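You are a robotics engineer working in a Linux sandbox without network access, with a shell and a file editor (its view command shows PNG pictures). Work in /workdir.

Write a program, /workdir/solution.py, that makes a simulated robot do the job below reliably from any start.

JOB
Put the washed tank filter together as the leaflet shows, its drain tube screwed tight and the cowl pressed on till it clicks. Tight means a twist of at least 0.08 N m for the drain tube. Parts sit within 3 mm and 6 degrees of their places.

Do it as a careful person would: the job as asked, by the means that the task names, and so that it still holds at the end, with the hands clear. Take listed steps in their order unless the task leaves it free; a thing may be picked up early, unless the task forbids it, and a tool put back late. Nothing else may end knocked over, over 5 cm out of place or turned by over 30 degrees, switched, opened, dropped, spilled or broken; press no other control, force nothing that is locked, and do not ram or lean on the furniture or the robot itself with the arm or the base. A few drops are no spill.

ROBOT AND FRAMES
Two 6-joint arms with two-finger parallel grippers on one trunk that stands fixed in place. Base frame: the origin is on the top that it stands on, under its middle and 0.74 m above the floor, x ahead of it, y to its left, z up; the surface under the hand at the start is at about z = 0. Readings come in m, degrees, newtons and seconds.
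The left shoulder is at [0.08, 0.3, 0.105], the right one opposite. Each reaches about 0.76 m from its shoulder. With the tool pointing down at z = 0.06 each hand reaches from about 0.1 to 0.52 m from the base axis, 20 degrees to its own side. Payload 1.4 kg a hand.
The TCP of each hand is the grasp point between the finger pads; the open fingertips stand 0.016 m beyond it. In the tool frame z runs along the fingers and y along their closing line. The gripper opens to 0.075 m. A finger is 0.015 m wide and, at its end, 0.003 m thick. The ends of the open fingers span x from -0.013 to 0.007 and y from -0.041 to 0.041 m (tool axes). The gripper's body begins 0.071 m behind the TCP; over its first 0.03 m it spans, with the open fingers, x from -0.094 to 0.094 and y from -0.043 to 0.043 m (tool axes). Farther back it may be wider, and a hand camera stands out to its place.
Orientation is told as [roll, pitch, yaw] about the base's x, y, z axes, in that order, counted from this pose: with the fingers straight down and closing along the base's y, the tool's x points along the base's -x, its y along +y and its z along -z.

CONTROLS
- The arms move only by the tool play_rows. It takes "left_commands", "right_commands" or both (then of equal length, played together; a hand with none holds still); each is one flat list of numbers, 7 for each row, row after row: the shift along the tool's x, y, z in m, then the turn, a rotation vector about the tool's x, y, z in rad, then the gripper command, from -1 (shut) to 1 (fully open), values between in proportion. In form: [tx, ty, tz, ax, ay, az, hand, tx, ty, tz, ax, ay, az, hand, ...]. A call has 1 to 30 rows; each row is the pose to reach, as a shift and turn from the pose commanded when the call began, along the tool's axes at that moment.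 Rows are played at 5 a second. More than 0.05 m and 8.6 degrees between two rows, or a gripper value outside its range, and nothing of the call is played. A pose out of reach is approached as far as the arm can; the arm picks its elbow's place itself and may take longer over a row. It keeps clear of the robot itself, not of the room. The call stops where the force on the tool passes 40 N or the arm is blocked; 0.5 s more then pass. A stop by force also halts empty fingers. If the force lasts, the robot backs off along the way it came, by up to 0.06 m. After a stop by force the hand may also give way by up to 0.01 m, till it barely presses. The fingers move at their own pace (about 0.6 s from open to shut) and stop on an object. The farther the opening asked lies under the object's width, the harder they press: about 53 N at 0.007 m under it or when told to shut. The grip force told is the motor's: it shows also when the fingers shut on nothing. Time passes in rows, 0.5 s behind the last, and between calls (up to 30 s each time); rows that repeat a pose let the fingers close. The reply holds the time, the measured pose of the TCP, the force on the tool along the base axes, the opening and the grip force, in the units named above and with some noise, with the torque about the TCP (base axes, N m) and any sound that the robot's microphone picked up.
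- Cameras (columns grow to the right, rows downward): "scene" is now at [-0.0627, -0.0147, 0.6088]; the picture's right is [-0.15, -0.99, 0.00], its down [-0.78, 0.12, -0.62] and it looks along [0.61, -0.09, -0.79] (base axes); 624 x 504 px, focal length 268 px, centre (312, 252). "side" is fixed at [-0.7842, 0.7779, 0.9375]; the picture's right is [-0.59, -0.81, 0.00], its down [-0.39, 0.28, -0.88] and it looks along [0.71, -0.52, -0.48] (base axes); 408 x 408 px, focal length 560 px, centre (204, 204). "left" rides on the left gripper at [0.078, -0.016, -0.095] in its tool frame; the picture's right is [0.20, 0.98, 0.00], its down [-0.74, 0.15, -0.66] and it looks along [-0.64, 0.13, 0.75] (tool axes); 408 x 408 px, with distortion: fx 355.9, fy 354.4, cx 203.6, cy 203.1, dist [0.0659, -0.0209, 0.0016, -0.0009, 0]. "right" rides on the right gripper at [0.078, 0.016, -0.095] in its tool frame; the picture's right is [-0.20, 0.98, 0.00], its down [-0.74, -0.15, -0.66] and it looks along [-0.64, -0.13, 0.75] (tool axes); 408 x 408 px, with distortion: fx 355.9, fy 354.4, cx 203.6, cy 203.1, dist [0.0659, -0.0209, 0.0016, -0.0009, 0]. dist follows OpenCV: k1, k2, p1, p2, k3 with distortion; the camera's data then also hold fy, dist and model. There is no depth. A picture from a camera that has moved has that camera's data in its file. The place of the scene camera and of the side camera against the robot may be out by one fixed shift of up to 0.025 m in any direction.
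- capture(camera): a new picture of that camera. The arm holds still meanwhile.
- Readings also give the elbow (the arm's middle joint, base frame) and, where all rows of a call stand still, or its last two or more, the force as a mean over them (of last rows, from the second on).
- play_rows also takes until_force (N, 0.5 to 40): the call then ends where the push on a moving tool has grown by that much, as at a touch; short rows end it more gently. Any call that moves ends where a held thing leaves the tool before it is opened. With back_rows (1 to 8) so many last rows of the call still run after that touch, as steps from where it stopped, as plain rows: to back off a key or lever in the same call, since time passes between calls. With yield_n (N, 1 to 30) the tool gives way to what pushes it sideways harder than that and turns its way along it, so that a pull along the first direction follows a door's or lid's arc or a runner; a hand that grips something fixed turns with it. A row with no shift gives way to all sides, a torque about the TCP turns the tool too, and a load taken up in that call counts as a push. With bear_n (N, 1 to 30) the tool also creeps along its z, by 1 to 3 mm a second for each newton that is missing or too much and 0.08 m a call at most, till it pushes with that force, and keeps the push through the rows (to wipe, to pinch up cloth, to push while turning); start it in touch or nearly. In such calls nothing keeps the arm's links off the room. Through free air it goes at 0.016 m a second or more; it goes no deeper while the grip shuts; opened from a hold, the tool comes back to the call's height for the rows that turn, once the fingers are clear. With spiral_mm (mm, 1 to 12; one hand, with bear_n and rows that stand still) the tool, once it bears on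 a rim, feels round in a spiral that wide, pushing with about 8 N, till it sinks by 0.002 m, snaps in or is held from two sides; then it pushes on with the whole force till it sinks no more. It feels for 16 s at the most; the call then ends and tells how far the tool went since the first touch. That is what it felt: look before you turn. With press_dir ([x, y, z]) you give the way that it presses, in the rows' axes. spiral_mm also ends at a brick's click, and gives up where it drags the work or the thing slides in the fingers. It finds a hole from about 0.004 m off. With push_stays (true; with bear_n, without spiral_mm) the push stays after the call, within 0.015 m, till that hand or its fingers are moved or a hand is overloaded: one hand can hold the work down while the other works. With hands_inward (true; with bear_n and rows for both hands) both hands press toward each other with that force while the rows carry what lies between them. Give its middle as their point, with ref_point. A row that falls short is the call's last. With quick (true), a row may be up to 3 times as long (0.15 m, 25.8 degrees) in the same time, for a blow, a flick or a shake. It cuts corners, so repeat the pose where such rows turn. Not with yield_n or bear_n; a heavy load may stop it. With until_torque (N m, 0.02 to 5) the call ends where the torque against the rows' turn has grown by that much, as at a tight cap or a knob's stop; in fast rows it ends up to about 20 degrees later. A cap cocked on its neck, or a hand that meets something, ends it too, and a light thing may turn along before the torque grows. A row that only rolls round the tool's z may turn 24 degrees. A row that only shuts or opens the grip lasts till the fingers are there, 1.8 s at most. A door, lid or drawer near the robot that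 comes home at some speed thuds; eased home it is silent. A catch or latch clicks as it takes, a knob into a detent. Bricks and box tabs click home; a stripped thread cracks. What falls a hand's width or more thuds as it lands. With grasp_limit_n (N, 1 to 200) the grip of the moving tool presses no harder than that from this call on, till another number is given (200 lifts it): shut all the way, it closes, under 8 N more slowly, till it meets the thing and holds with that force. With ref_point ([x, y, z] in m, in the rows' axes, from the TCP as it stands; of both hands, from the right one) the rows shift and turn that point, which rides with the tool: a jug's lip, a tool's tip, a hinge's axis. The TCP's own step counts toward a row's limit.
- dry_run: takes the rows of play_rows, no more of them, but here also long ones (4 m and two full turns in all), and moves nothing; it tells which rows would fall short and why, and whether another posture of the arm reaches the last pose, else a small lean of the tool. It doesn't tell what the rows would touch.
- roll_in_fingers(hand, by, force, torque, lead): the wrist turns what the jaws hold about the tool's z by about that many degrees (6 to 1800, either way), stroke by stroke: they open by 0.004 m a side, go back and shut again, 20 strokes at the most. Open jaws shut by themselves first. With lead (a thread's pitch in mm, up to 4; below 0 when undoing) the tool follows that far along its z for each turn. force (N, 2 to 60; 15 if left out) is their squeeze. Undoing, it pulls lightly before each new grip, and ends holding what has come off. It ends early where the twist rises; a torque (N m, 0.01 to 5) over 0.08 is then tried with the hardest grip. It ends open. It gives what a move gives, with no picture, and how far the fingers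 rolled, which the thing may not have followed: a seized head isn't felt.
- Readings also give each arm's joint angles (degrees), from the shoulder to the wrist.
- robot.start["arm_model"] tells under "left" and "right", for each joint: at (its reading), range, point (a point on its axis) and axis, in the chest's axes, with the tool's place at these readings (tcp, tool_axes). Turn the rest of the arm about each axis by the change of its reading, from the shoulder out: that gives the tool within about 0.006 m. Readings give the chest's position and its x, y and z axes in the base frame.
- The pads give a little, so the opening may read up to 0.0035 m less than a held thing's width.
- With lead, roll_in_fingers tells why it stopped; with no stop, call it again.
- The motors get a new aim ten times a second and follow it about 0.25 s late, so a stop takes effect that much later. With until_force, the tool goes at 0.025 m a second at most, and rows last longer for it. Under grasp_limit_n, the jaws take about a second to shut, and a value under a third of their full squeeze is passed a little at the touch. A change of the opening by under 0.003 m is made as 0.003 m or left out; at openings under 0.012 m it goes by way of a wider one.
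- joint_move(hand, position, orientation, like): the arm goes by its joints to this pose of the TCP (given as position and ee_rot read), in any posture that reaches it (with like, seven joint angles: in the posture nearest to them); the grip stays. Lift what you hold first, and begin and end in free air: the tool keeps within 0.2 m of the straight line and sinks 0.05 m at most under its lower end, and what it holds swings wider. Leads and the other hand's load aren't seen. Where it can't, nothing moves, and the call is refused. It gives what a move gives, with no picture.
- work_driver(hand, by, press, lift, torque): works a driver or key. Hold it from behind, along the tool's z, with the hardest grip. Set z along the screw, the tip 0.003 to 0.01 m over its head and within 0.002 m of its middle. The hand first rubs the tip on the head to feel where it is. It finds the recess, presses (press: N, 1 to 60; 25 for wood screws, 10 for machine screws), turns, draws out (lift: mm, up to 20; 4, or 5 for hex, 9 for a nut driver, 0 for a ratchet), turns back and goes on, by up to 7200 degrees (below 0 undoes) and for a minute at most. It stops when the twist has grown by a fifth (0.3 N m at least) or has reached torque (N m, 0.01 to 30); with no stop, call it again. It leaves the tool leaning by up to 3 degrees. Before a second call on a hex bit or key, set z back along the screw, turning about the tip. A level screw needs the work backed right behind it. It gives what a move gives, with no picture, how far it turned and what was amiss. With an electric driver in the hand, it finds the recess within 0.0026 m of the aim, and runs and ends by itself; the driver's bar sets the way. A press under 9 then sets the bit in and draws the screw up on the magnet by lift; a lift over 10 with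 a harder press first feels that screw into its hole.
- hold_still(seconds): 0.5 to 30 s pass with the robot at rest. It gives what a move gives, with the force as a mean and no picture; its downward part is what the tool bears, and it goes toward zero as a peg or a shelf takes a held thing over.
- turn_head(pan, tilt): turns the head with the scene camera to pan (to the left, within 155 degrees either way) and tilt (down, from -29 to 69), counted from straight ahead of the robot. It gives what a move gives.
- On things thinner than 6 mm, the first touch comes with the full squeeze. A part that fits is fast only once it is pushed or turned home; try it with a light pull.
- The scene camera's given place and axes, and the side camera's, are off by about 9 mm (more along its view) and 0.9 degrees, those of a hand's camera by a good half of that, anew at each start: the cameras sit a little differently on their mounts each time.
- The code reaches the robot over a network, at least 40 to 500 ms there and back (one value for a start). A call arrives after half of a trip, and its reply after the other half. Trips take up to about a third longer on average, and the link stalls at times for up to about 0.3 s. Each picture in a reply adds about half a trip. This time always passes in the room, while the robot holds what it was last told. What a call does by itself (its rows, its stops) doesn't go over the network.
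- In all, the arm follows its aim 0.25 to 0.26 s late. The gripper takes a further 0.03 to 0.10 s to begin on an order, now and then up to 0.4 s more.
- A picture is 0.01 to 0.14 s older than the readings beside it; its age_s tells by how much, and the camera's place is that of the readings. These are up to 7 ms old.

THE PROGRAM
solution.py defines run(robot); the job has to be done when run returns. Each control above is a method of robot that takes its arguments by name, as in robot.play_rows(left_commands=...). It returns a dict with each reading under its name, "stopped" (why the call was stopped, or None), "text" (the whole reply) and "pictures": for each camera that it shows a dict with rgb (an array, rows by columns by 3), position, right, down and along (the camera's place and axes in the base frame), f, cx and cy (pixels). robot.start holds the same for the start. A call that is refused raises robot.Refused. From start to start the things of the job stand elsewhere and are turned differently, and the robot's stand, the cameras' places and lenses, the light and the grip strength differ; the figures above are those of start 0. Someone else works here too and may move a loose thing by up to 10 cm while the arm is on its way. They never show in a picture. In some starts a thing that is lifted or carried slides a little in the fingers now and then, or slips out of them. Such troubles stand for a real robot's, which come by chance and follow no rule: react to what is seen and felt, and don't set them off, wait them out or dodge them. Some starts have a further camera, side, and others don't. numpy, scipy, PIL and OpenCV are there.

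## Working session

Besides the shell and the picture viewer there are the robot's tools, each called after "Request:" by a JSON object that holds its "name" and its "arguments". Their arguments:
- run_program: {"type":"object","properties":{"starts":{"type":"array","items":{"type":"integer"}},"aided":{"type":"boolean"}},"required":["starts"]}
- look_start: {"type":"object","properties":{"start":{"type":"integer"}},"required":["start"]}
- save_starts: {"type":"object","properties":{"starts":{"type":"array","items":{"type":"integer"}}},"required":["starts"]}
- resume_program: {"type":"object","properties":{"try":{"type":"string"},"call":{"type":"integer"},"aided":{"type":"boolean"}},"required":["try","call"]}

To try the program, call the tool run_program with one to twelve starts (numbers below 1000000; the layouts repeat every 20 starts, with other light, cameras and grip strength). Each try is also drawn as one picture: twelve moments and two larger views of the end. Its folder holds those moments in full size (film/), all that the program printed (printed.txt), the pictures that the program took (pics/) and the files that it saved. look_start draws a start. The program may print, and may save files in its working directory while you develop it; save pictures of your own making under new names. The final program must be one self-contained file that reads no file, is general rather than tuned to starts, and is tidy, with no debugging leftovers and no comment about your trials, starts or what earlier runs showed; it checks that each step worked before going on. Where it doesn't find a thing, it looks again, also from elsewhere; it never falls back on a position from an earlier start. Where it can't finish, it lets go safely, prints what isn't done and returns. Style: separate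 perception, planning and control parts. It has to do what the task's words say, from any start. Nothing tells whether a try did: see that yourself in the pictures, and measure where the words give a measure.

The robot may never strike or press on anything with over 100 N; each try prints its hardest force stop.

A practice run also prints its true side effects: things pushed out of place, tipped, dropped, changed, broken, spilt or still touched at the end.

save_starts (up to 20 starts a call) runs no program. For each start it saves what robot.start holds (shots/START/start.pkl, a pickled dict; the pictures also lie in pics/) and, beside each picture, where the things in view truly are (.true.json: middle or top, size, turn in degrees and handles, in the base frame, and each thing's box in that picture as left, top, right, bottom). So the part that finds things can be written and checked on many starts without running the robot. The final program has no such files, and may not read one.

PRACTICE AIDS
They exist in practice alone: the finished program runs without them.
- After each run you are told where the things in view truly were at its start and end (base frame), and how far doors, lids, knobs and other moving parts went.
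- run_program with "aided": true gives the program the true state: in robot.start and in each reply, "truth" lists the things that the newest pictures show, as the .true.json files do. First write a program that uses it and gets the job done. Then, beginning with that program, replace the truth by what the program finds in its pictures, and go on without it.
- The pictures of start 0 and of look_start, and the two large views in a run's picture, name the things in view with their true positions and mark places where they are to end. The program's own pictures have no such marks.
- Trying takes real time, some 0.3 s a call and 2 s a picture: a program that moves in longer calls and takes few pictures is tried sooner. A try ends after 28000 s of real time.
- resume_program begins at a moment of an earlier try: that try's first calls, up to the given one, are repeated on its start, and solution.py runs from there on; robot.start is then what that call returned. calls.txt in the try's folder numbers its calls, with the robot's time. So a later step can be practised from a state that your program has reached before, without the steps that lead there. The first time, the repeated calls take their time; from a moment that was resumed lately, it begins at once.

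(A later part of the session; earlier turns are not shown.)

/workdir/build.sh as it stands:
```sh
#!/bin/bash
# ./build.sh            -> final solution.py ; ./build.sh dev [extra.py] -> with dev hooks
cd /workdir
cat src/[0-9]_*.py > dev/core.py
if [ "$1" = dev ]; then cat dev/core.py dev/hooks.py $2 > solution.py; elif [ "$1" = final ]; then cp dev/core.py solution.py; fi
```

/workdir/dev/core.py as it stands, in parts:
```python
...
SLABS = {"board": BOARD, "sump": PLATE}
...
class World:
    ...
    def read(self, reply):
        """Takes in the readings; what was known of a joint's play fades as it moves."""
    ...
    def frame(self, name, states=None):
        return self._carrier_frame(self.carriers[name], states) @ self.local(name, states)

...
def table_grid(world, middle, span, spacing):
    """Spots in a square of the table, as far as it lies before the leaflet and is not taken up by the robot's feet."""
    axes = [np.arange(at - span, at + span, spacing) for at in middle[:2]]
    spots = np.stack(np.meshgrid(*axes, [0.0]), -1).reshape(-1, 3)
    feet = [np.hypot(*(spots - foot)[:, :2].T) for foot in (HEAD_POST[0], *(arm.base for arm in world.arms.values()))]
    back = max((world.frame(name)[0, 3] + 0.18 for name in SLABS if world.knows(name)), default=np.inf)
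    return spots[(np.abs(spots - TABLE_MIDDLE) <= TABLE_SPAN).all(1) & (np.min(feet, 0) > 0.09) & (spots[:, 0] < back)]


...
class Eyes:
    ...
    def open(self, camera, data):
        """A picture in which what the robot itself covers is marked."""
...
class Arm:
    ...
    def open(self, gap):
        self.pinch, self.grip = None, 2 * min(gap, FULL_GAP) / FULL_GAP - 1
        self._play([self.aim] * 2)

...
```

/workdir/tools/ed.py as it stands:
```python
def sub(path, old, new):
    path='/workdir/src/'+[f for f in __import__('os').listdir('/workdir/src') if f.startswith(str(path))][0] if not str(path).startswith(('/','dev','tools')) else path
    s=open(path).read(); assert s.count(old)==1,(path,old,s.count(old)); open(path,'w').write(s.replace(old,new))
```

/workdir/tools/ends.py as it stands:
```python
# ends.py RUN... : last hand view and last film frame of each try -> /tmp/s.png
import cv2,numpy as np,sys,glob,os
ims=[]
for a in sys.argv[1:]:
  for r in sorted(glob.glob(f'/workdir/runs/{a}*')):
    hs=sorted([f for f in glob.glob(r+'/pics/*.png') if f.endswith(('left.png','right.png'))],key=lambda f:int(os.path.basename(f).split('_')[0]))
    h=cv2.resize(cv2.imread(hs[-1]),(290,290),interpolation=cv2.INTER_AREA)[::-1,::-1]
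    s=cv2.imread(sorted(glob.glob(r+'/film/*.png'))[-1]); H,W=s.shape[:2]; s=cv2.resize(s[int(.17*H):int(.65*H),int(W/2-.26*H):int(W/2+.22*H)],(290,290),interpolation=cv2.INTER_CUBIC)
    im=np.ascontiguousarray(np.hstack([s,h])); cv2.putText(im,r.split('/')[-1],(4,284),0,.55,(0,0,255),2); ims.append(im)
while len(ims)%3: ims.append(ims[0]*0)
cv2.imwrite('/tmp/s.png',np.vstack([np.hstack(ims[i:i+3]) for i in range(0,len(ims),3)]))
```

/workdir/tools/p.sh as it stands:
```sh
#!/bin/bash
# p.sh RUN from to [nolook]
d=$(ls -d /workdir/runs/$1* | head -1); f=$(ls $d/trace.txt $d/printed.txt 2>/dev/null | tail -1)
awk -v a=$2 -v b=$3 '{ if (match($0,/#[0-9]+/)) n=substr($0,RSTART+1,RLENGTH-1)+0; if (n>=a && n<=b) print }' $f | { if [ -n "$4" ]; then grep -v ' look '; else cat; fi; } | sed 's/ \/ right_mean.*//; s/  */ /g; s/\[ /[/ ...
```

View /tmp/s.png

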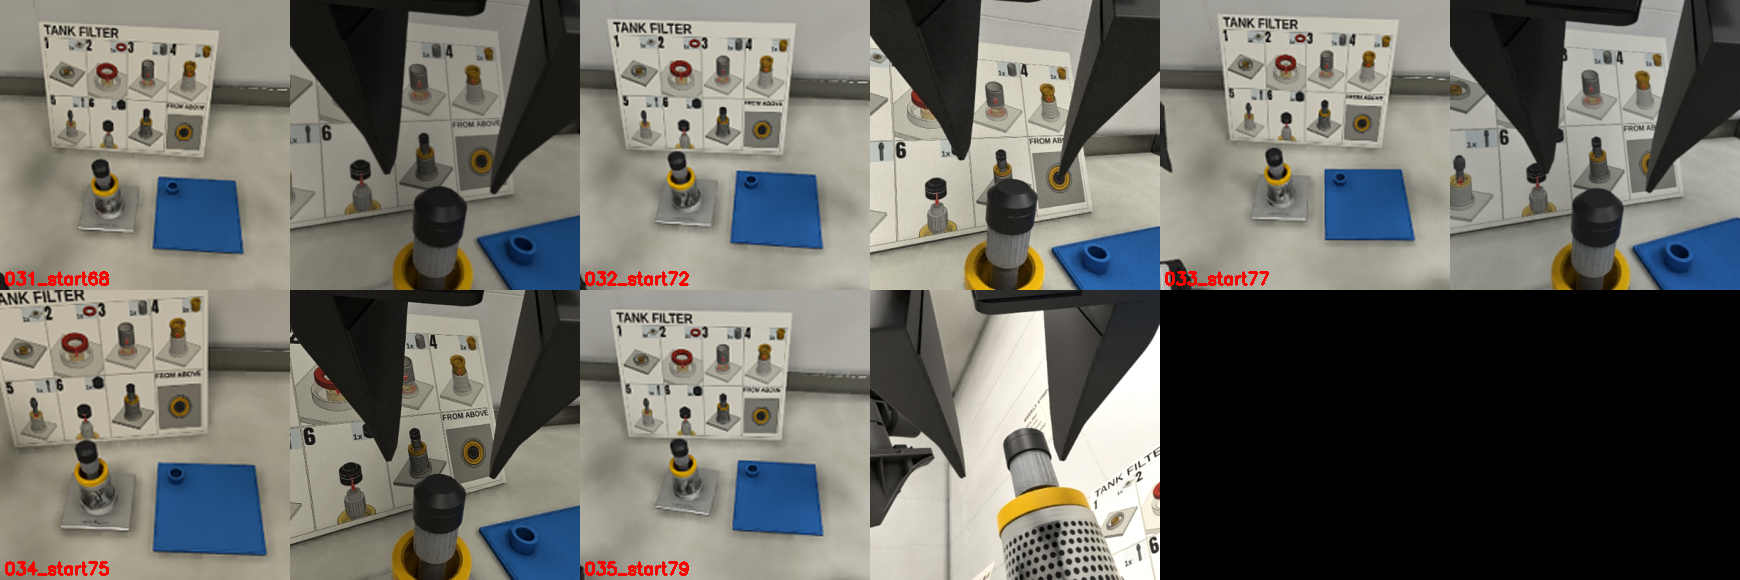

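```bash
cd /workdir && python3 - <<'E'
exec(open('/workdir/tools/ed.py').read())
sub(3, "world.frame(name)[0, 3] + 0.18 for name in SLABS", "world.frame(name)[0, 3] + 0.145 for name in SLABS")
E
./build.sh dev
```

```text
(no output)
```

Request:
{"name": "run_program", "arguments": {"starts": [100,101,102,103,104,105,106,107,108,109,110,111]}}

```text
start 100: the program ran to its end; ended at 542 s after 314 calls; force stops 0; side effects: none; picture: runs/036_start100/film.png
truly, at the start (base frame, m): 
truly, at the end (base frame, m): 
#257 == #257 nip -> 0.21
#263 Setback: the cowl is not where it was
#314 The tank filter is together.
#314 == end #314 looks 98  759s
basket [-0.1, -0.1, 51.5] cowl [1.7, -0.3, 140.0] mesh [-0.6, -0.0, 21.9] tube [-0.5, 0.3, 13.8]

start 101: the program ran to its end; ended at 577 s after 294 calls; force stops 0; side effects: none; picture: runs/036_start101/film.png
truly, at the start (base frame, m): 
truly, at the end (base frame, m): 
#256 == #256 nip -> 0.22999999999999998
#294 The tank filter is together.
#294 == end #294 looks 91  816s
basket [-0.3, 0.9, 52.7] cowl [2.2, 0.3, 141.0] mesh [0.1, -1.2, 23.3] tube [1.5, -0.4, 15.8]

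start 102: the program ran to its end; ended at 501 s after 304 calls; force stops 0; side effects: none; picture: runs/036_start102/film.png
truly, at the start (base frame, m): 
truly, at the end (base frame, m): 
#14 Setback: the seal is not where it was
#271 == #271 nip -> 0.4
#304 The tank filter is together.
#304 == end #304 looks 97  738s
basket [-0.1, 1.0, 53.1] cowl [0.8, 0.1, 141.6] mesh [-2.1, 1.6, 24.3] tube [-0.6, 0.6, 15.0]

start 103: the program ran to its end; ended at 488 s after 325 calls; force stops 0; side effects: none; picture: runs/036_start103/film.png
truly, at the start (base frame, m): 
truly, at the end (base frame, m): 
#262 == #262 nip -> 0.04
#275 == #275 nip -> 0.12000000000000001
#288 == #288 nip -> 0.33
#325 The tank filter is together.
#325 == end #325 looks 92  710s
basket [0.2, 0.8, 52.0] cowl [1.8, -0.5, 140.4] mesh [-0.4, -1.0, 23.1] tube [-0.3, 0.1, 14.5]

start 104: the program ran to its end; ended at 660 s after 371 calls; force stops 0; side effects: none; picture: runs/036_start104/film.png
truly, at the start (base frame, m): 
truly, at the end (base frame, m): 
#82 Setback: the mesh is not where it was
#114 Setback: the mesh is not where it was
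#123 Setback: something holds the left hand back
#327 == #327 nip -> 0.19
#348 Setback: the mesh is not where it was
#371 The tank filter is together.
#371 == end #371 looks 113  868s
basket [0.5, -0.3, 51.7] cowl [1.3, -0.1, 140.3] tube [-0.6, 0.1, 16.1] mesh [0.7, 0.4, 22.7]

start 105: the program ran to its end; ended at 489 s after 320 calls; force stops 0; side effects: none; picture: runs/036_start105/film.png
truly, at the start (base frame, m): 
truly, at the end (base frame, m): 
#268 == #268 nip -> 0.12
#280 == #280 nip -> 0.16
#320 The tank filter is together.
#320 == end #320 looks 90  759s
basket [1.0, 0.2, 52.4] cowl [0.7, 0.3, 141.1] mesh [-0.2, 0.1, 24.5] tube [-0.8, 0.4, 17.3]

start 106: the program ran to its end; ended at 465 s after 300 calls; force stops 0; side effects: none; picture: runs/036_start106/film.png
truly, at the start (base frame, m): 
truly, at the end (base frame, m): 
#263 == #263 nip -> 0.27
#300 The tank filter is together.
#300 == end #300 looks 88  677s
basket [-0.5, 0.4, 52.0] cowl [1.5, -0.4, 140.3] mesh [-0.7, -0.0, 22.6] tube [-0.2, 0.3, 14.5]

start 107: the program ran to its end; ended at 513 s after 323 calls; force stops 0; side effects: none; picture: runs/036_start107/film.png
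truly, at the start (base frame, m): 
truly, at the end (base frame, m): 
#290 == #290 nip -> 0.26
#323 The tank filter is together.
#323 == end #323 looks 100  726s
basket [-1.3, 0.7, 52.1] cowl [1.7, -0.3, 140.3] mesh [-0.6, -0.2, 22.7] tube [-0.1, 0.1, 14.5]

start 108: the program ran to its end; ended at 495 s after 304 calls; force stops 0; side effects: none; picture: runs/036_start108/film.png
truly, at the start (base frame, m): 
truly, at the end (base frame, m): 
#267 == #267 nip -> 0.18
#304 The tank filter is together.
#304 == end #304 looks 88  742s
basket [0.6, -0.2, 51.9] cowl [1.0, -0.2, 140.3] mesh [0.5, 0.2, 22.4] tube [-1.2, 0.8, 16.3]

start 109: the program ran to its end; ended at 460 s after 281 calls; force stops 0; side effects: none; picture: runs/036_start109/film.png
truly, at the start (base frame, m): 
truly, at the end (base frame, m): 
#246 == #246 nip -> 0.32999999999999996
#281 The tank filter is together.
#281 == end #281 looks 88  690s
basket [0.4, 0.1, 52.2] cowl [1.3, -0.1, 140.8] mesh [-0.2, -0.4, 23.5] tube [-0.1, 0.2, 14.6]

start 110: the program ran to its end; ended at 445 s after 288 calls; force stops 0; side effects: none; picture: runs/036_start110/film.png
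truly, at the start (base frame, m): 
truly, at the end (base frame, m): 
#248 == #248 nip -> 0.28
#288 The tank filter is together.
#288 == end #288 looks 91  681s
basket [0.5, 0.3, 52.2] cowl [1.5, -0.2, 140.2] mesh [-1.0, 0.4, 25.8] tube [-0.1, 0.3, 14.3]

start 111: the program ran to its end; ended at 484 s after 294 calls; force stops 0; side effects: none; picture: runs/036_start111/film.png
truly, at the start (base frame, m): 
truly, at the end (base frame, m): 
#257 == #257 nip -> 0.29
#294 The tank filter is together.
#294 == end #294 looks 88  748s
basket [-0.5, 0.2, 52.0] cowl [1.4, 0.0, 140.5] mesh [0.8, 0.7, 22.2] tube [-0.5, 0.0, 16.5]
```

```bash
cd /workdir && python3 tools/ends.py 036 && ls runs | tail -15
```

```text
033_start77
034_start75
035_start79
036_start100
036_start101
036_start102
036_start103
036_start104
036_start105
036_start106
036_start107
036_start108
036_start109
036_start110
036_start111
```

View /tmp/s.png

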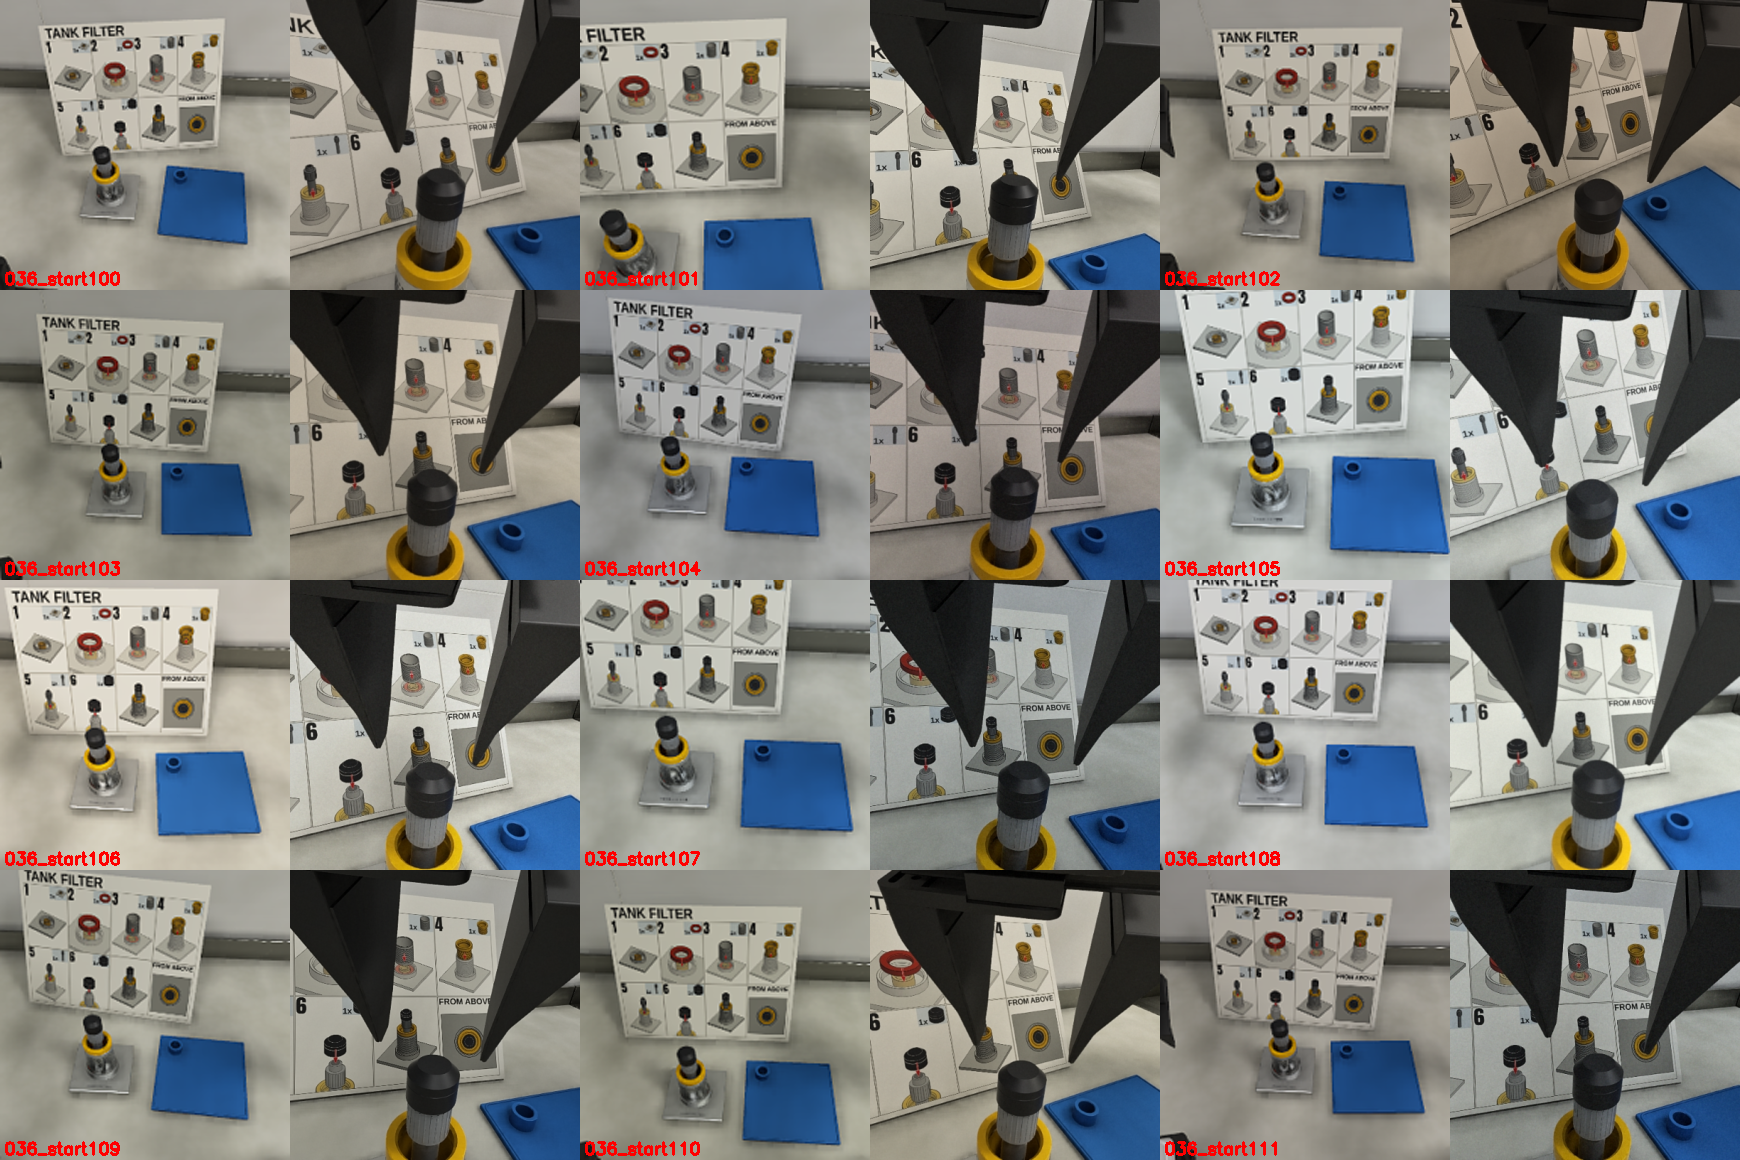

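```bash
cd /workdir && cat runs/036_start104/printed.txt | head -30; W=170 tools/p.sh 036_start104 70 130 | head -90
```

```text
#82 Setback: the mesh is not where it was
#114 Setback: the mesh is not where it was
#123 Setback: something holds the left hand back
#327 == #327 nip -> 0.19
#348 Setback: the mesh is not where it was
#371 The tank filter is together.
#371 == end #371 looks 113  868s
basket [0.5, -0.3, 51.7] cowl [1.3, -0.1, 140.3] tube [-0.6, 0.1, 16.1] mesh [0.7, 0.4, 22.7]
 #71 left press(2) at [333.05 131.69 39.9] miss [-0.33 -0.55 3.11 -0.04 0.27 0.12] F [-3.7, 2.2, -0.1] Tz -0.04 gap 39.7 0.0
 pressed: tip [0.24 0.66 21.4] F [0.94, -0.17, 18.66] [1.4, -0.8, 18.2] T [0.33, 0.13, -0.06] lag [-0.03 3.75 3.35 -1.68 -2.01 -0.05]
 pressed: tip [-0.22 -0.19 23.2] F None [-4.0, 2.6, -1.8] T [-0.05, -0.04, -0.05] lag [-0.06 0.11 0.21 -0.35 -0.41 0.13]
 #73 left press(2) at [333.26 132.07 39.98] miss [-0.13 -0.16 3.2 -0.1 0.33 0.22] F [-4.0, 2.6, -1.8] Tz -0.05 gap 39.7 0.1
 pressed: tip [-2.78 1.77 16.67] F [2.66, -0.42, 31.76] [3.0, 0.0, 31.1] T [0.44, 0.23, -0.09] lag [-0.4 6.64 5.67 -2.68 -4.84 -0.33]
 pressed: tip [0.27 -0.49 22.81] F None [3.3, -2.2, 3.9] T [0.12, 0.04, 0.01] lag [-0.04 0.86 0.38 0.03 -0.33 0.09]
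 #75 left press(2) at [333.79 131.98 39.59] miss [0.4 -0.26 2.81 -0.79 0.44 0.32] F [3.3, -2.2, 3.9] Tz 0.01 gap 39.5 0.0
 #76 left move(1) at [333.83 131.72 76.26] miss [0.49 -0.5 -0.53 -0.04 -0.21 0.14] F [-5.2, 2.3, -2.1] Tz 0.04 gap 39.7 0.0
== #76 fit mesh (178s)
 #77 look scene corr None: basket q0.83 n125 s0 | board q0.87 n109 s0 | sump q0.56 n180 s0 | mesh q0.52 n97 s0 | tube q0.58 n80 s0 | cowl q0.86 n46 s0
GRASP mesh upright left cost 2.4 tilt 32 h 32 q [-51. 40. 69. 39. 8. 13.] home 0.9s
 #78 left open(1) at [333.43 131.41 76.46] F [-0.7, 1.0, -0.5] Tz -0.02 gap 74.5 0.0
 #81 left travel(3) at [367.93 -94.51 104.8] miss [1.16 0.73 4.26 -0.31 -0.4 0.01] F [-6.7, 8.9, -4.1] Tz 0.02 gap 74.5 0.1
 #82 find mesh up in left span 0.13 -> q0.65 [346.26 -138.97 8.07] axis [0.2 -0.31] (0.2s)
 #82 look left corr [-0.85 0.48 -1.61]: basket q0.81 n89 s1 | mesh q0.05 n236 s1 | board q0.66 n52 s1 | mesh* q0.65 n213 s0
Setback: the mesh is not where it was
== #82 recover (191s)
 #83 left open(1) at [367.59 -94.03 102.68] F [-1.7, 1.9, -0.7] Tz 0.01 gap 74.5 0.1
 #84 left move(1) at [357.12 -69.05 147.32] miss [1.17 -1.84 -1.95 0.19 -0.25 -0.13] F [0.5, -1.1, 0.3] Tz -0.02 gap 74.5 0.0
 #87 left travel(3) at [255.2 341.67 189.99] miss [-0.33 0.09 -0.01 0.17 -0.03 -0.04] F [-1.8, 0.3, -3.8] Tz -0.06 gap 74.5 0.0
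 #88 look scene corr None: basket q0.81 n125 s0 | sump q0.67 n244 s0 | board q0.85 n107 s0 | mesh q0.55 n89 s0 | tube q0.59 n80 s0 | cowl q0.86 n46 s0
== #88 locate mesh (200s)
 #89 right travel(1) at [268.24 -115.73 152.5] miss [-1.77 -0.62 0.37 -0.14 0.02 -0.18] F [-0.6, -1.2, -1.4] Tz -0.01 gap 75.0 0.1
 #90 look right corr [5.79 9.46 2.8]: basket q0.93 n119 s2 | board q0.85 n122 s6 | sump q0.53 n156 s1 | mesh q0.60 n160 s1 | tube q0.72 n115 s4 | cowl q0.83 n84 s2
 #91 right travel(1) at [275.03 59.75 139.01] miss [0.65 2.02 1.48 0.51 0.11 0.2] F [-2.4, -3.0, -0.8] Tz -0.04 gap 75.0 0.0
 #92 look right corr [3.84 2.23 -3.59]: sump q0.55 n405 s2
 #93 right travel(1) at [295.59 -159.76 151.29] miss [0.01 -0.16 -0.17 -0.24 -0.36 -0.22] F [0.9, 2.0, 1.1] Tz -0.05 gap 75.0 0.1
 #94 look right corr [0.45 0.12 0.24]: basket q0.92 n178 s1 | board q0.88 n83 s3 | mesh q0.75 n167 s0 | cowl q0.74 n70 s0
 #94 find mesh up,ly,le,st,pe,in in right span 0.04 -> q0.76 [349.66 -137.29 8.16] axis [0.01 -0.12] (1.2s)
 #95 right travel(1) at [316.14 -180.28 151.98] miss [0.36 -0.05 0.36 -0.13 0.16 0.24] F [1.1, -0.2, 2.0] Tz -0.02 gap 75.0 0.1
 #96 look right corr [0.76 -0.03 0.54]: basket q0.83 n220 s1 | board q0.87 n134 s1 | mesh q0.65 n186 s0 | tube q0.77 n109 s3 | cowl q0.68 n52 s0 | sump q0.73 n29 s1
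== #96 fit mesh (215s)
 #97 look scene corr None: basket q0.81 n125 s0 | sump q0.67 n244 s0 | board q0.87 n106 s0 | tube q0.60 n80 s0 | mesh q0.60 n64 s0 | cowl q0.86 n46 s0
GRASP mesh upright left cost 2.1 tilt 22 h 32 q [-58. 50. 49. 61. -8. -21.] home 0.8s
 #98 right travel(1) at [255.82 -341.33 188.94] miss [0.29 0.26 -1.06 0.15 0.18 0.34] F [-0.8, -0.9, -0.4] Tz 0.03 gap 75.0 0.0
 #99 left open(1) at [254.84 343.73 190.01] F [0.4, 0.4, 0.1] Tz 0.02 gap 74.5 0.0
 #101 left travel(2) at [329.19 -122.9 106.6] miss [1.05 -0.95 0.03 0.15 -0.11 -0.08] F [6.3, -10.5, 3.8] Tz 0.01 gap 74.5 0.0
 #102 look left corr [-1.57 -1.1 -1.21]: basket q0.84 n150 s1 | mesh q0.59 n202 s3 | board q0.98 n27 s1 | cowl q0.76 n102 s8
 #103 left move(1) at [339.94 -130.66 70.56] miss [-0.69 0.35 2.15 0.05 -0.08 -0.06] F [-6.4, 10.5, -3.7] Tz -0.08 gap 74.5 0.0
 #104 look left corr [1.73 1.01 1.37]: basket q0.76 n216 s7 | mesh q0.64 n239 s0 | board q0.98 n27 s2 | cowl q0.76 n91 s5
 #105 left move(1) at [345.56 -134.11 55.14] miss [0.79 -0.23 -0.25 -0.24 0.17 0.18] F [1.5, -2.8, 0.5] Tz -0.02 gap 74.5 0.0
 #109 left settle(4) at [344.39 -133.64 55.03] miss [-0.38 0.23 -0.37 0. 0.02 -0.14] F [-5.4, 8.9, -3.6] Tz -0.02 gap 74.5 0.1
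 #110 look left corr [0.14 0.11 0.39]: basket q0.72 n282 s2 | mesh!(0.46) q0.56 n245 s1 | cowl q0.79 n89 s2 | board q0.98 n19 s1
 #111 left grasp(1) at [344.58 -133. 55.08] F [-2.8, 3.1, -0.3] Tz -0.04 gap 56.9 20.7
 #112 look left corr [-0.32 -0.26 -0.26]: basket q0.70 n285 s6 | mesh q0.61 n158 s1 | cowl q0.79 n92 s1 | board q0.98 n22 s1
 mesh on sump [16.76 -271.54 7.76] axis [0.01 0.07] in hand [8.93 0.74 46.91] axis [-0.37 0. -0.93]
 #113 left move(1) at [345.28 -133.16 92.] miss [1.02 0.1 2.18 -0.05 -0.22 0.04] F [1.4, -1.5, 2.4] Tz 0.01 gap 57.5 16.6
 #114 look left corr [-0.22 -0.43 0.79]: basket q0.82 n123 s1 | mesh q0.25 n199 s6 | board q0.87 n27 s0 | cowl q0.72 n66 s5
 mesh on sump [18.03 -272.14 45.79] axis [-0.29 0.24] in hand [8.93 0.75 46.91] axis [-0.37 0. -0.93]
Setback: the mesh is not where it was
== #114 recover (246s)
 #115 left move(1) at [345.71 -133.43 98.71] miss [0.65 0.16 -2.84 0.36 0.3 0.04] F [-3.9, 5.3, -3.3] Tz -0.02 gap 57.5 16.7
 #117 left travel(2) at [254.11 339.97 188.46] miss [-1.42 -1.61 -1.54 -0.74 0.28 -0.14] F [-1.2, -0.7, -3.2] Tz -0.05 gap 57.5 16.9
 #118 look scene corr None: basket q0.82 n125 s0 | sump q0.67 n244 s0 | board q0.89 n117 s0 | tube q0.59 n80 s0 | cowl q0.86 n46 s0
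== #118 fit mesh (259s)
== #118 put mesh (259s)
 #119 left travel(1) at [335.67 140.75 109.81] miss [8.69 2.81 12.75 -0.11 -3.3 0.25] F [-3.5, 2.2, 2.8] Tz 0.02 gap 57.5 17.0
 #120 look scene corr None: basket q0.82 n125 s0 | board q0.88 n117 s0 | sump q0.41 n194 s0 | tube q0.57 n80 s0 | cowl q0.87 n46 s0
 #121 find sump up in left span 0.13 -> q0.00 (0.4s)
 #121 look left corr [-0.09 1.39 1.]: sump q0.36 n340 s1 | mesh!(0.17) q0.63 n230 s9 | board q0.76 n78 s0 | tube q0.85 n45 s2
 mesh on sump [4.8 8.48 29.95] axis [-1.76 -1.14] in hand [29.93 -0.13 75.09] axis [-0.4 -0. -0.92]
== #121 enter mesh (268s)
 #122 left move(1) at [330.77 134.5 108.44] miss [-2.44 -0.75 -5.5 0.14 1.13 -0.3] F [0.3, 1.0, 1.1] Tz -0.03 gap 57.3 16.7
 #123 look left corr [-0.29 -0.04 -0.97]: mesh!(0.36) q0.59 n233 s1 | board q0.84 n80 s1 | sump q0.64 n207 s2 | tube q0.82 n43 s0
 mesh on sump [0.76 -1.11 26.01] axis [-2.88 0.35] in hand [25.98 2.23 77.2] axis [-0.34 -0.03 -0.94]
Setback: something holds the left hand back
== #126 recover (279s)
 #127 left move(1) at [330. 134.42 141.02] miss [-2.64 -1.16 -2.91 -0.04 0.83 -0.27] F [-1.9, 2.0, -3.3] Tz -0.04 gap 57.3 16.5
 #128 left travel(1) at [254.42 341.26 188.28] miss [-1.11 -0.32 -1.72 -0.32 0.4 0.16] F [-1.0, -0.6, -3.2] Tz 0.09 gap 57.3 16.5
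 #129 look scene corr None: basket q0.82 n125 s0 | sump q0.67 n244 s0 | board q0.88 n117 s0 | tube q0.60 n80 s0 | cowl q0.86 n46 s0
== #129 fit mesh (286s)
 #130 left travel(1) at [200.7 62.03 102.09] miss [1.16 0.51 -1.37 0.28 0.01 0.27] F [-0.5, 0.9, -2.3] Tz -0.01 gap 57.3 17.0
```

```bash
cd /workdir && wc -l src/*.py && cat src/6_job.py
```

```text
   206 src/1_geometry.py
   234 src/2_models.py
   701 src/3_perception.py
   366 src/4_planning.py
   292 src/5_control.py
   327 src/6_job.py
  2126 total


# ======================================================================================
# The job
# ======================================================================================

class Job:
    """Fits the parts in the leaflet's order; after a setback it finds out how things stand and goes on."""

    # Where (mm from the middle) a part is offered to an opening, in turn, until it goes in.
    OFFERS = ((0, 0, 0), (0, 0, 0), (1.4, 0, 0), (-1.4, 0, 0), (0, 1.4, 0), (0, -1.4, 0))
    TIGHT_TWIST, STOP_TWIST = 0.14, 0.15
    THREAD_ANGLE, SCREWED_HEIGHT = 1080 * DEG, 17.5 * MM
    MOST_SETBACKS = 14

    def __init__(self, robot):
        self.troubles = (StepFailed, robot.Refused)
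        self.world = World(robot.start)
        self.arms = {hand: Arm(robot, self.world, hand) for hand in HANDS}
        self.scout = Scout(robot, self.world, self.arms)
        self.to_do, self.tried_grasps = list(PUSHES), []
        self.setbacks_in_hand = 0

    def run(self):
        for setbacks in range(self.MOST_SETBACKS):
            try:
                self.recover() if setbacks else self.scout.take_stock()
                for name in ("board", "sump", *self.to_do):
                    if not self.world.knows(name):
                        self.scout.locate(name)
                while self.to_do:
                    self.fit(self.to_do[0])
                    self.to_do.pop(0)
                break
            except self.troubles as trouble:
                print(f"Setback: {trouble}")
            except ThingLost as trouble:
                print(f"Giving up: {trouble}")
                break
        self.leave()
        print(f"Not done: the {', the '.join(self.to_do)}." if self.to_do else "The tank filter is together.")

    def fit(self, name):
        self.tried_grasps = [grasp for grasp in self.tried_grasps if grasp[0] == name]
        for _ in range(4):
            if not self.is_seated(name):
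                self.bring(name)
        if not self.is_seated(name):
            raise StepFailed(f"the {name} doesn't get to its place")
        if name == "seal":
            self.tamp_seal()
        elif name == "tube":
            self.screw_tube()

    def misfit(self, name):
        """A part's frame in that of its seat."""
        return inverse(seat_of(self.world, name).frame) @ self.world.frame(name)

    def is_down(self, name, height=4 * MM):
        miss = self.misfit(name)
        in_place = np.hypot(*miss[:2, 3]) < (4 if name == "seal" else 7) * MM and miss[2, 3] < height and lean_of(miss) < 6 * DEG
        return in_place and (name != "cowl" or any(arm.heard_click for arm in self.arms.values()))

    def is_seated(self, name):
        return self.world.carriers[name] == "sump" and self.is_down(name)

    # ---- moving a part ----

    def bring(self, name):
        """Takes a part to its seat, or to a rest where it can be grasped better."""
        world = self.world
        if not world.holder(name):
            self.scout.look("scene")
            grasp, seat = plan_next_move(world, name, [grasp[1:] for grasp in self.tried_grasps])
            self.pick(name, grasp)
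            self.put(name, None if seat.mouths else seat)
        elif self.setbacks_in_hand < 2:
            self.put(name)
        else:
            self.put_aside()
            self.scout.locate(name)

    def pick(self, name, grasp):
        world, scout = self.world, self.scout
        planned = world.frame(name)
        arm = scout.use(grasp.hand)

        def hold():
            return unspun(world.frame(name), planned) @ grasp.tool

        self.tried_grasps.append((name, grasp.hand, hold()))
        arm.open(opening_for(grasp.width))
        arm.travel(backed(hold(), APPROACH))
        scout.watch(arm.hand, [name], least=Eyes.GOOD)
        arm.move(backed(hold(), 14 * MM))
        scout.watch(arm.hand, [name])
        arm.move(hold(), step=4 * MM)
        arm.settle(hold(), across=0.8 * MM)
        scout.watch(arm.hand, [name])
        arm.grasp(grasp.width, grasp.force)
        world.hand_over(name, arm.hand)
        pinched = apply(world.local(name), UP * apply(grasp.tool, [0, 0, FINGERTIP])[2])
        centring = inverse(grasp.tool)[1, 3] - pinched[1]
        world.displace(name, centring * arm.tool[:3, 1])
        world.loosen(name, 1 + abs(centring) / (3 * MM), 1 + abs(centring) / (2 * MM))
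        self.setbacks_in_hand = 0
        for each in self.arms.values():
            each.heard_click = False
        scout.look(arm.hand)
        self.lift(name)
        self.check_hold(name)

    def lift(self, name):
        """Raises a held part straight up, till it is out of the stack if it is in it."""
        arm, foot = self.arms[self.world.holder(name)], self.world.frame(name)[:3, 3]
        below = seat_of(self.world, name).mouths[0][:3, 3] - foot
        arm.move_within_reach(raised(arm.tool, max(LIFT, below[2] + HOVER if np.hypot(*below[:2]) < 20 * MM else 0)))

    def check_hold(self, name, *others):
        """Looks how a held part lies in the fingers now, and at other groups of things."""
        self.world.jolt(name, 1, 2)
        self.scout.watch(self.world.holder(name), [name], *others)

    def put(self, name, rest=None):
        """Lowers a held part onto its seat, or onto a rest, and leaves it there."""
        world, scout = self.world, self.scout
        arm = scout.use(world.holder(name))
        opening = opening_for(arm.gap)

        def seat():
            return rest or seat_of(world, name)

        def tool_for(frame):
            return frame @ SPINS[costs.argmin()] @ inverse(world.local(name))

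        costs = placing_costs(world, arm.hand, name, world.local(name), opening, seat())
        if not np.isfinite(costs.min()):
            raise StepFailed(f"the {name} can't be put in as it is held")
        arm.travel(tool_for(raised([*seat().mouths, seat().frame][0], HOVER)))
        scout.watch("scene", world.stack())
        self.check_hold(name, world.stack())
        for index in range(len(seat().mouths))[-2:]:
            self.enter(name, index, tool_for)
        arm.move(tool_for(seat().frame), step=5 * MM, free=False)
        for force in (2,) if rest else PUSHES[name]:
            arm.press(tool_for(seat().frame), force)
            world.displace(name, UP * max(0, seat().frame[2, 3] - world.frame(name)[2, 3] - 2 * MM))
            world.jolt(name, 1, 2)
            scout.look(arm.hand)
            if self.is_down(name, 2 * MM):
                break
        if not rest and not self.is_down(name):
            raise StepFailed(f"the {name} doesn't go home")
        world.hand_over(name, None if rest else "sump")
        arm.open(opening)
        world.loosen(name, [1, 1, 2], [1.5, 1.5, 0])
        arm.move_within_reach(backed(arm.tool, APPROACH))
        scout.watch(arm.hand, [name])

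    def enter(self, name, index, tool_for):
        """Lines a held part's foot up with one of the openings over its seat, and feels it in."""
        world = self.world
        arm = self.arms[world.holder(name)]

        def mouth():
            return seat_of(world, name).mouths[index]

        depth = min(9 * MM, mouth()[2, 3] - seat_of(world, name).frame[2, 3])
        for offer in np.array(self.OFFERS) * MM:
            arm.move(tool_for(shifted(mouth(), offer + 5 * MM * UP)), step=5 * MM)
            for _ in range(2):
                self.scout.watch(arm.hand, [name], world.stack())
                arm.settle(tool_for(shifted(mouth(), offer + 2.5 * MM * UP)), world.local(name)[:3, 3])
            arm.move(tool_for(shifted(mouth(), offer - depth * UP)), step=3 * MM, free=False)
            self.check_hold(name)
            if world.frame(name)[2, 3] - mouth()[2, 3] < min(5.5 * MM, depth / 2 + 3 * MM) - depth:
                return
        raise StepFailed(f"the {name} doesn't go into its opening")

    # ---- making a part fast ----

    def tamp_seal(self):
        """Presses the seal down its groove with both fingertips, crosswise, till it lies low both ways.

        A seal that is caught on the rim gives way all at once, so the full push is kept until it is nearly down.
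        """
        world, scout, tool, low = self.world, self.scout, None, 0

        def over(height):
            return level(world, "sump", height) @ tool

        for light_push in (6, 6, 10, 10, 14, 14):
            hand, tool = plan_tamping(world, tool)
            arm = scout.use(hand)
            arm.open(SEAL_TOP.width * MM)
            arm.travel(over(40))
            scout.watch(hand, world.stack())
            arm.move(over(20))
            scout.watch(hand, world.stack())
            arm.settle(over(19))
            world.forget("seal")
            arm.move(over(4), step=4 * MM, free=False)
            for force in (light_push, 18, SEAL_TOP.force):
                arm.press(over(0), force)
                height = arm.fingertips[2] - world.frame("sump")[2, 3]
                if height > (30 if force == light_push else 27) * MM:
                    break
            arm.move(over(40))
            if height < 16 * MM:
                raise StepFailed("the seal is not in its groove")
            low = low + 1 if height < 25 * MM else 0
            if low == 2:
                return
        raise StepFailed("the seal doesn't go down")

    def screw_tube(self):
        """Turns the tube by its knurl, stroke by stroke, till it is down and bears the twist."""
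        world, scout = self.world, self.scout
        hand, tool, angle = plan_strokes(world)
        arm, force, turned = scout.use(hand), KNURL.force, 0.0

        def ready():
            return level(world, "sump", 0) @ tool

        def is_low():
            return world.local("tube")[2, 3] < self.SCREWED_HEIGHT

        arm.open(FULL_GAP)
        arm.travel(backed(ready(), APPROACH))
        scout.watch(hand, world.stack())
        arm.move(backed(ready(), 14 * MM))
        scout.watch(hand, world.stack())
        arm.move(ready())
        for _ in range(int(2.5 * self.THREAD_ANGLE / angle)):
            push = 2 if is_low() or turned < self.THREAD_ANGLE * 0.7 else 6
            stopped = not self.stroke(arm, tool, angle / 2, -angle / 2, force, push, until_torque=self.STOP_TWIST)[0]
            turned += 0 if stopped else angle
            if is_low() and (stopped or turned > 1.2 * self.THREAD_ANGLE):
                if self.nip(arm, tool, force) > self.TIGHT_TWIST:
                    arm.move_within_reach(backed(arm.tool, APPROACH))
                    return
                force = min(force + 3, 2 * KNURL.force)
            elif stopped:
                self.stroke(arm, tool, -angle / 2, angle / 2, force, 2)
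        raise StepFailed("the tube doesn't get tight")

    def stroke(self, arm, tool, start, end, force, push, **options):
        """Turns the tube from one angle to another and lets go under load. Gives whether it got there, and the twist."""
        axis = level(self.world, "sump", 0)
        arm.swing(axis, tool, start)
        arm.settle(axis @ spun(start) @ tool, across=0.8 * MM)
        arm.grasp(KNURL.width * MM, force)
        arrived, twist = arm.swing(axis, tool, end, push, **options), arm.twist
        arm.open(opening_for(KNURL.width * MM))
        self.world.loosen("tube", [0.3, 0.3, 1.5], [0.5, 0.5, 0])
        self.scout.watch(arm.hand, self.world.stack())
        return arrived, twist

    def nip(self, arm, tool, force):
        """A short turn in which the fingers slip on a tight tube. Gives its twist beyond that of the same turn in the air."""
        for angle in (15 * DEG, -15 * DEG):
            arm.swing(level(self.world, "sump", 0), tool, angle)
        idle = arm.twist
        return self.stroke(arm, tool, 15 * DEG, -15 * DEG, force, 2)[1] - idle

    # ---- setbacks and the end ----

    def withdraw(self):
        """Gets the hands clear of what they are in or on. A part that has slipped out counts as lost."""
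        for hand, arm in self.arms.items():
            for name in self.world.carried(hand) if arm.pinch is None else ():
                self.world.forget(name)
            if self.scout.is_parked(hand):
                continue
            if self.world.carried(hand):
                self.lift(*self.world.carried(hand))
            else:
                arm.open(opening_for(arm.gap) if arm.grip < -0.99 and arm.gap > 3 * MM else arm.gap)
                with contextlib.suppress(StepFailed):
                    arm.move_within_reach(backed(arm.tool, APPROACH))

    def recover(self):
        """Finds out how things stand; what has been knocked off the stack is to be done again."""
        world, scout = self.world, self.scout
        self.setbacks_in_hand += 1
        self.withdraw()
        qualities = scout.overview()
        for arm in self.arms.values():
            if arm.gap < 3 * MM:
                arm.open(FULL_GAP)
        for name in ("board", "sump"):
            if not world.knows(name) or qualities.get(name, 1) <= Eyes.GOOD:
                scout.locate(name)
        fitted = [name for name in PUSHES if name not in self.to_do and world.knows(name)]
        qualities = scout.view(world.middle(fitted[-1]), 0.25) if fitted else {}
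        for name in fitted:
            if qualities.get(name, 1) < Eyes.GONE:
                scout.locate(name)
                if not self.is_seated(name):
                    self.to_do = list(PUSHES)[list(PUSHES).index(name):]
                    break
        if not world.holder(self.to_do[0]):
            scout.locate(self.to_do[0])

    def put_aside(self):
        """Sets what is held down by feel, for the way it lies in the fingers may not be known well."""
        for hand, arm in self.arms.items():
            for name in self.world.carried(hand):
                tool = plan_rest(self.world, name, opening_for(arm.gap))
                self.scout.use(hand).travel(raised(tool, HOVER))
                arm.move(raised(tool, -2 * MM), step=4 * MM, free=False)
                arm.open(opening_for(arm.gap))
                self.world.forget(name)
                arm.move_within_reach(backed(arm.tool, APPROACH))

    def leave(self):
        """Puts down what is still held and takes the hands away, each as far as it can be done."""
        steps = [self.withdraw, self.put_aside] if self.to_do else []
        for step in (*steps, lambda: self.scout.park(*HANDS)):
            try:
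                step()
            except self.troubles as trouble:
                print(f"Setback: {trouble}")


def run(robot):
    Job(robot).run()
```

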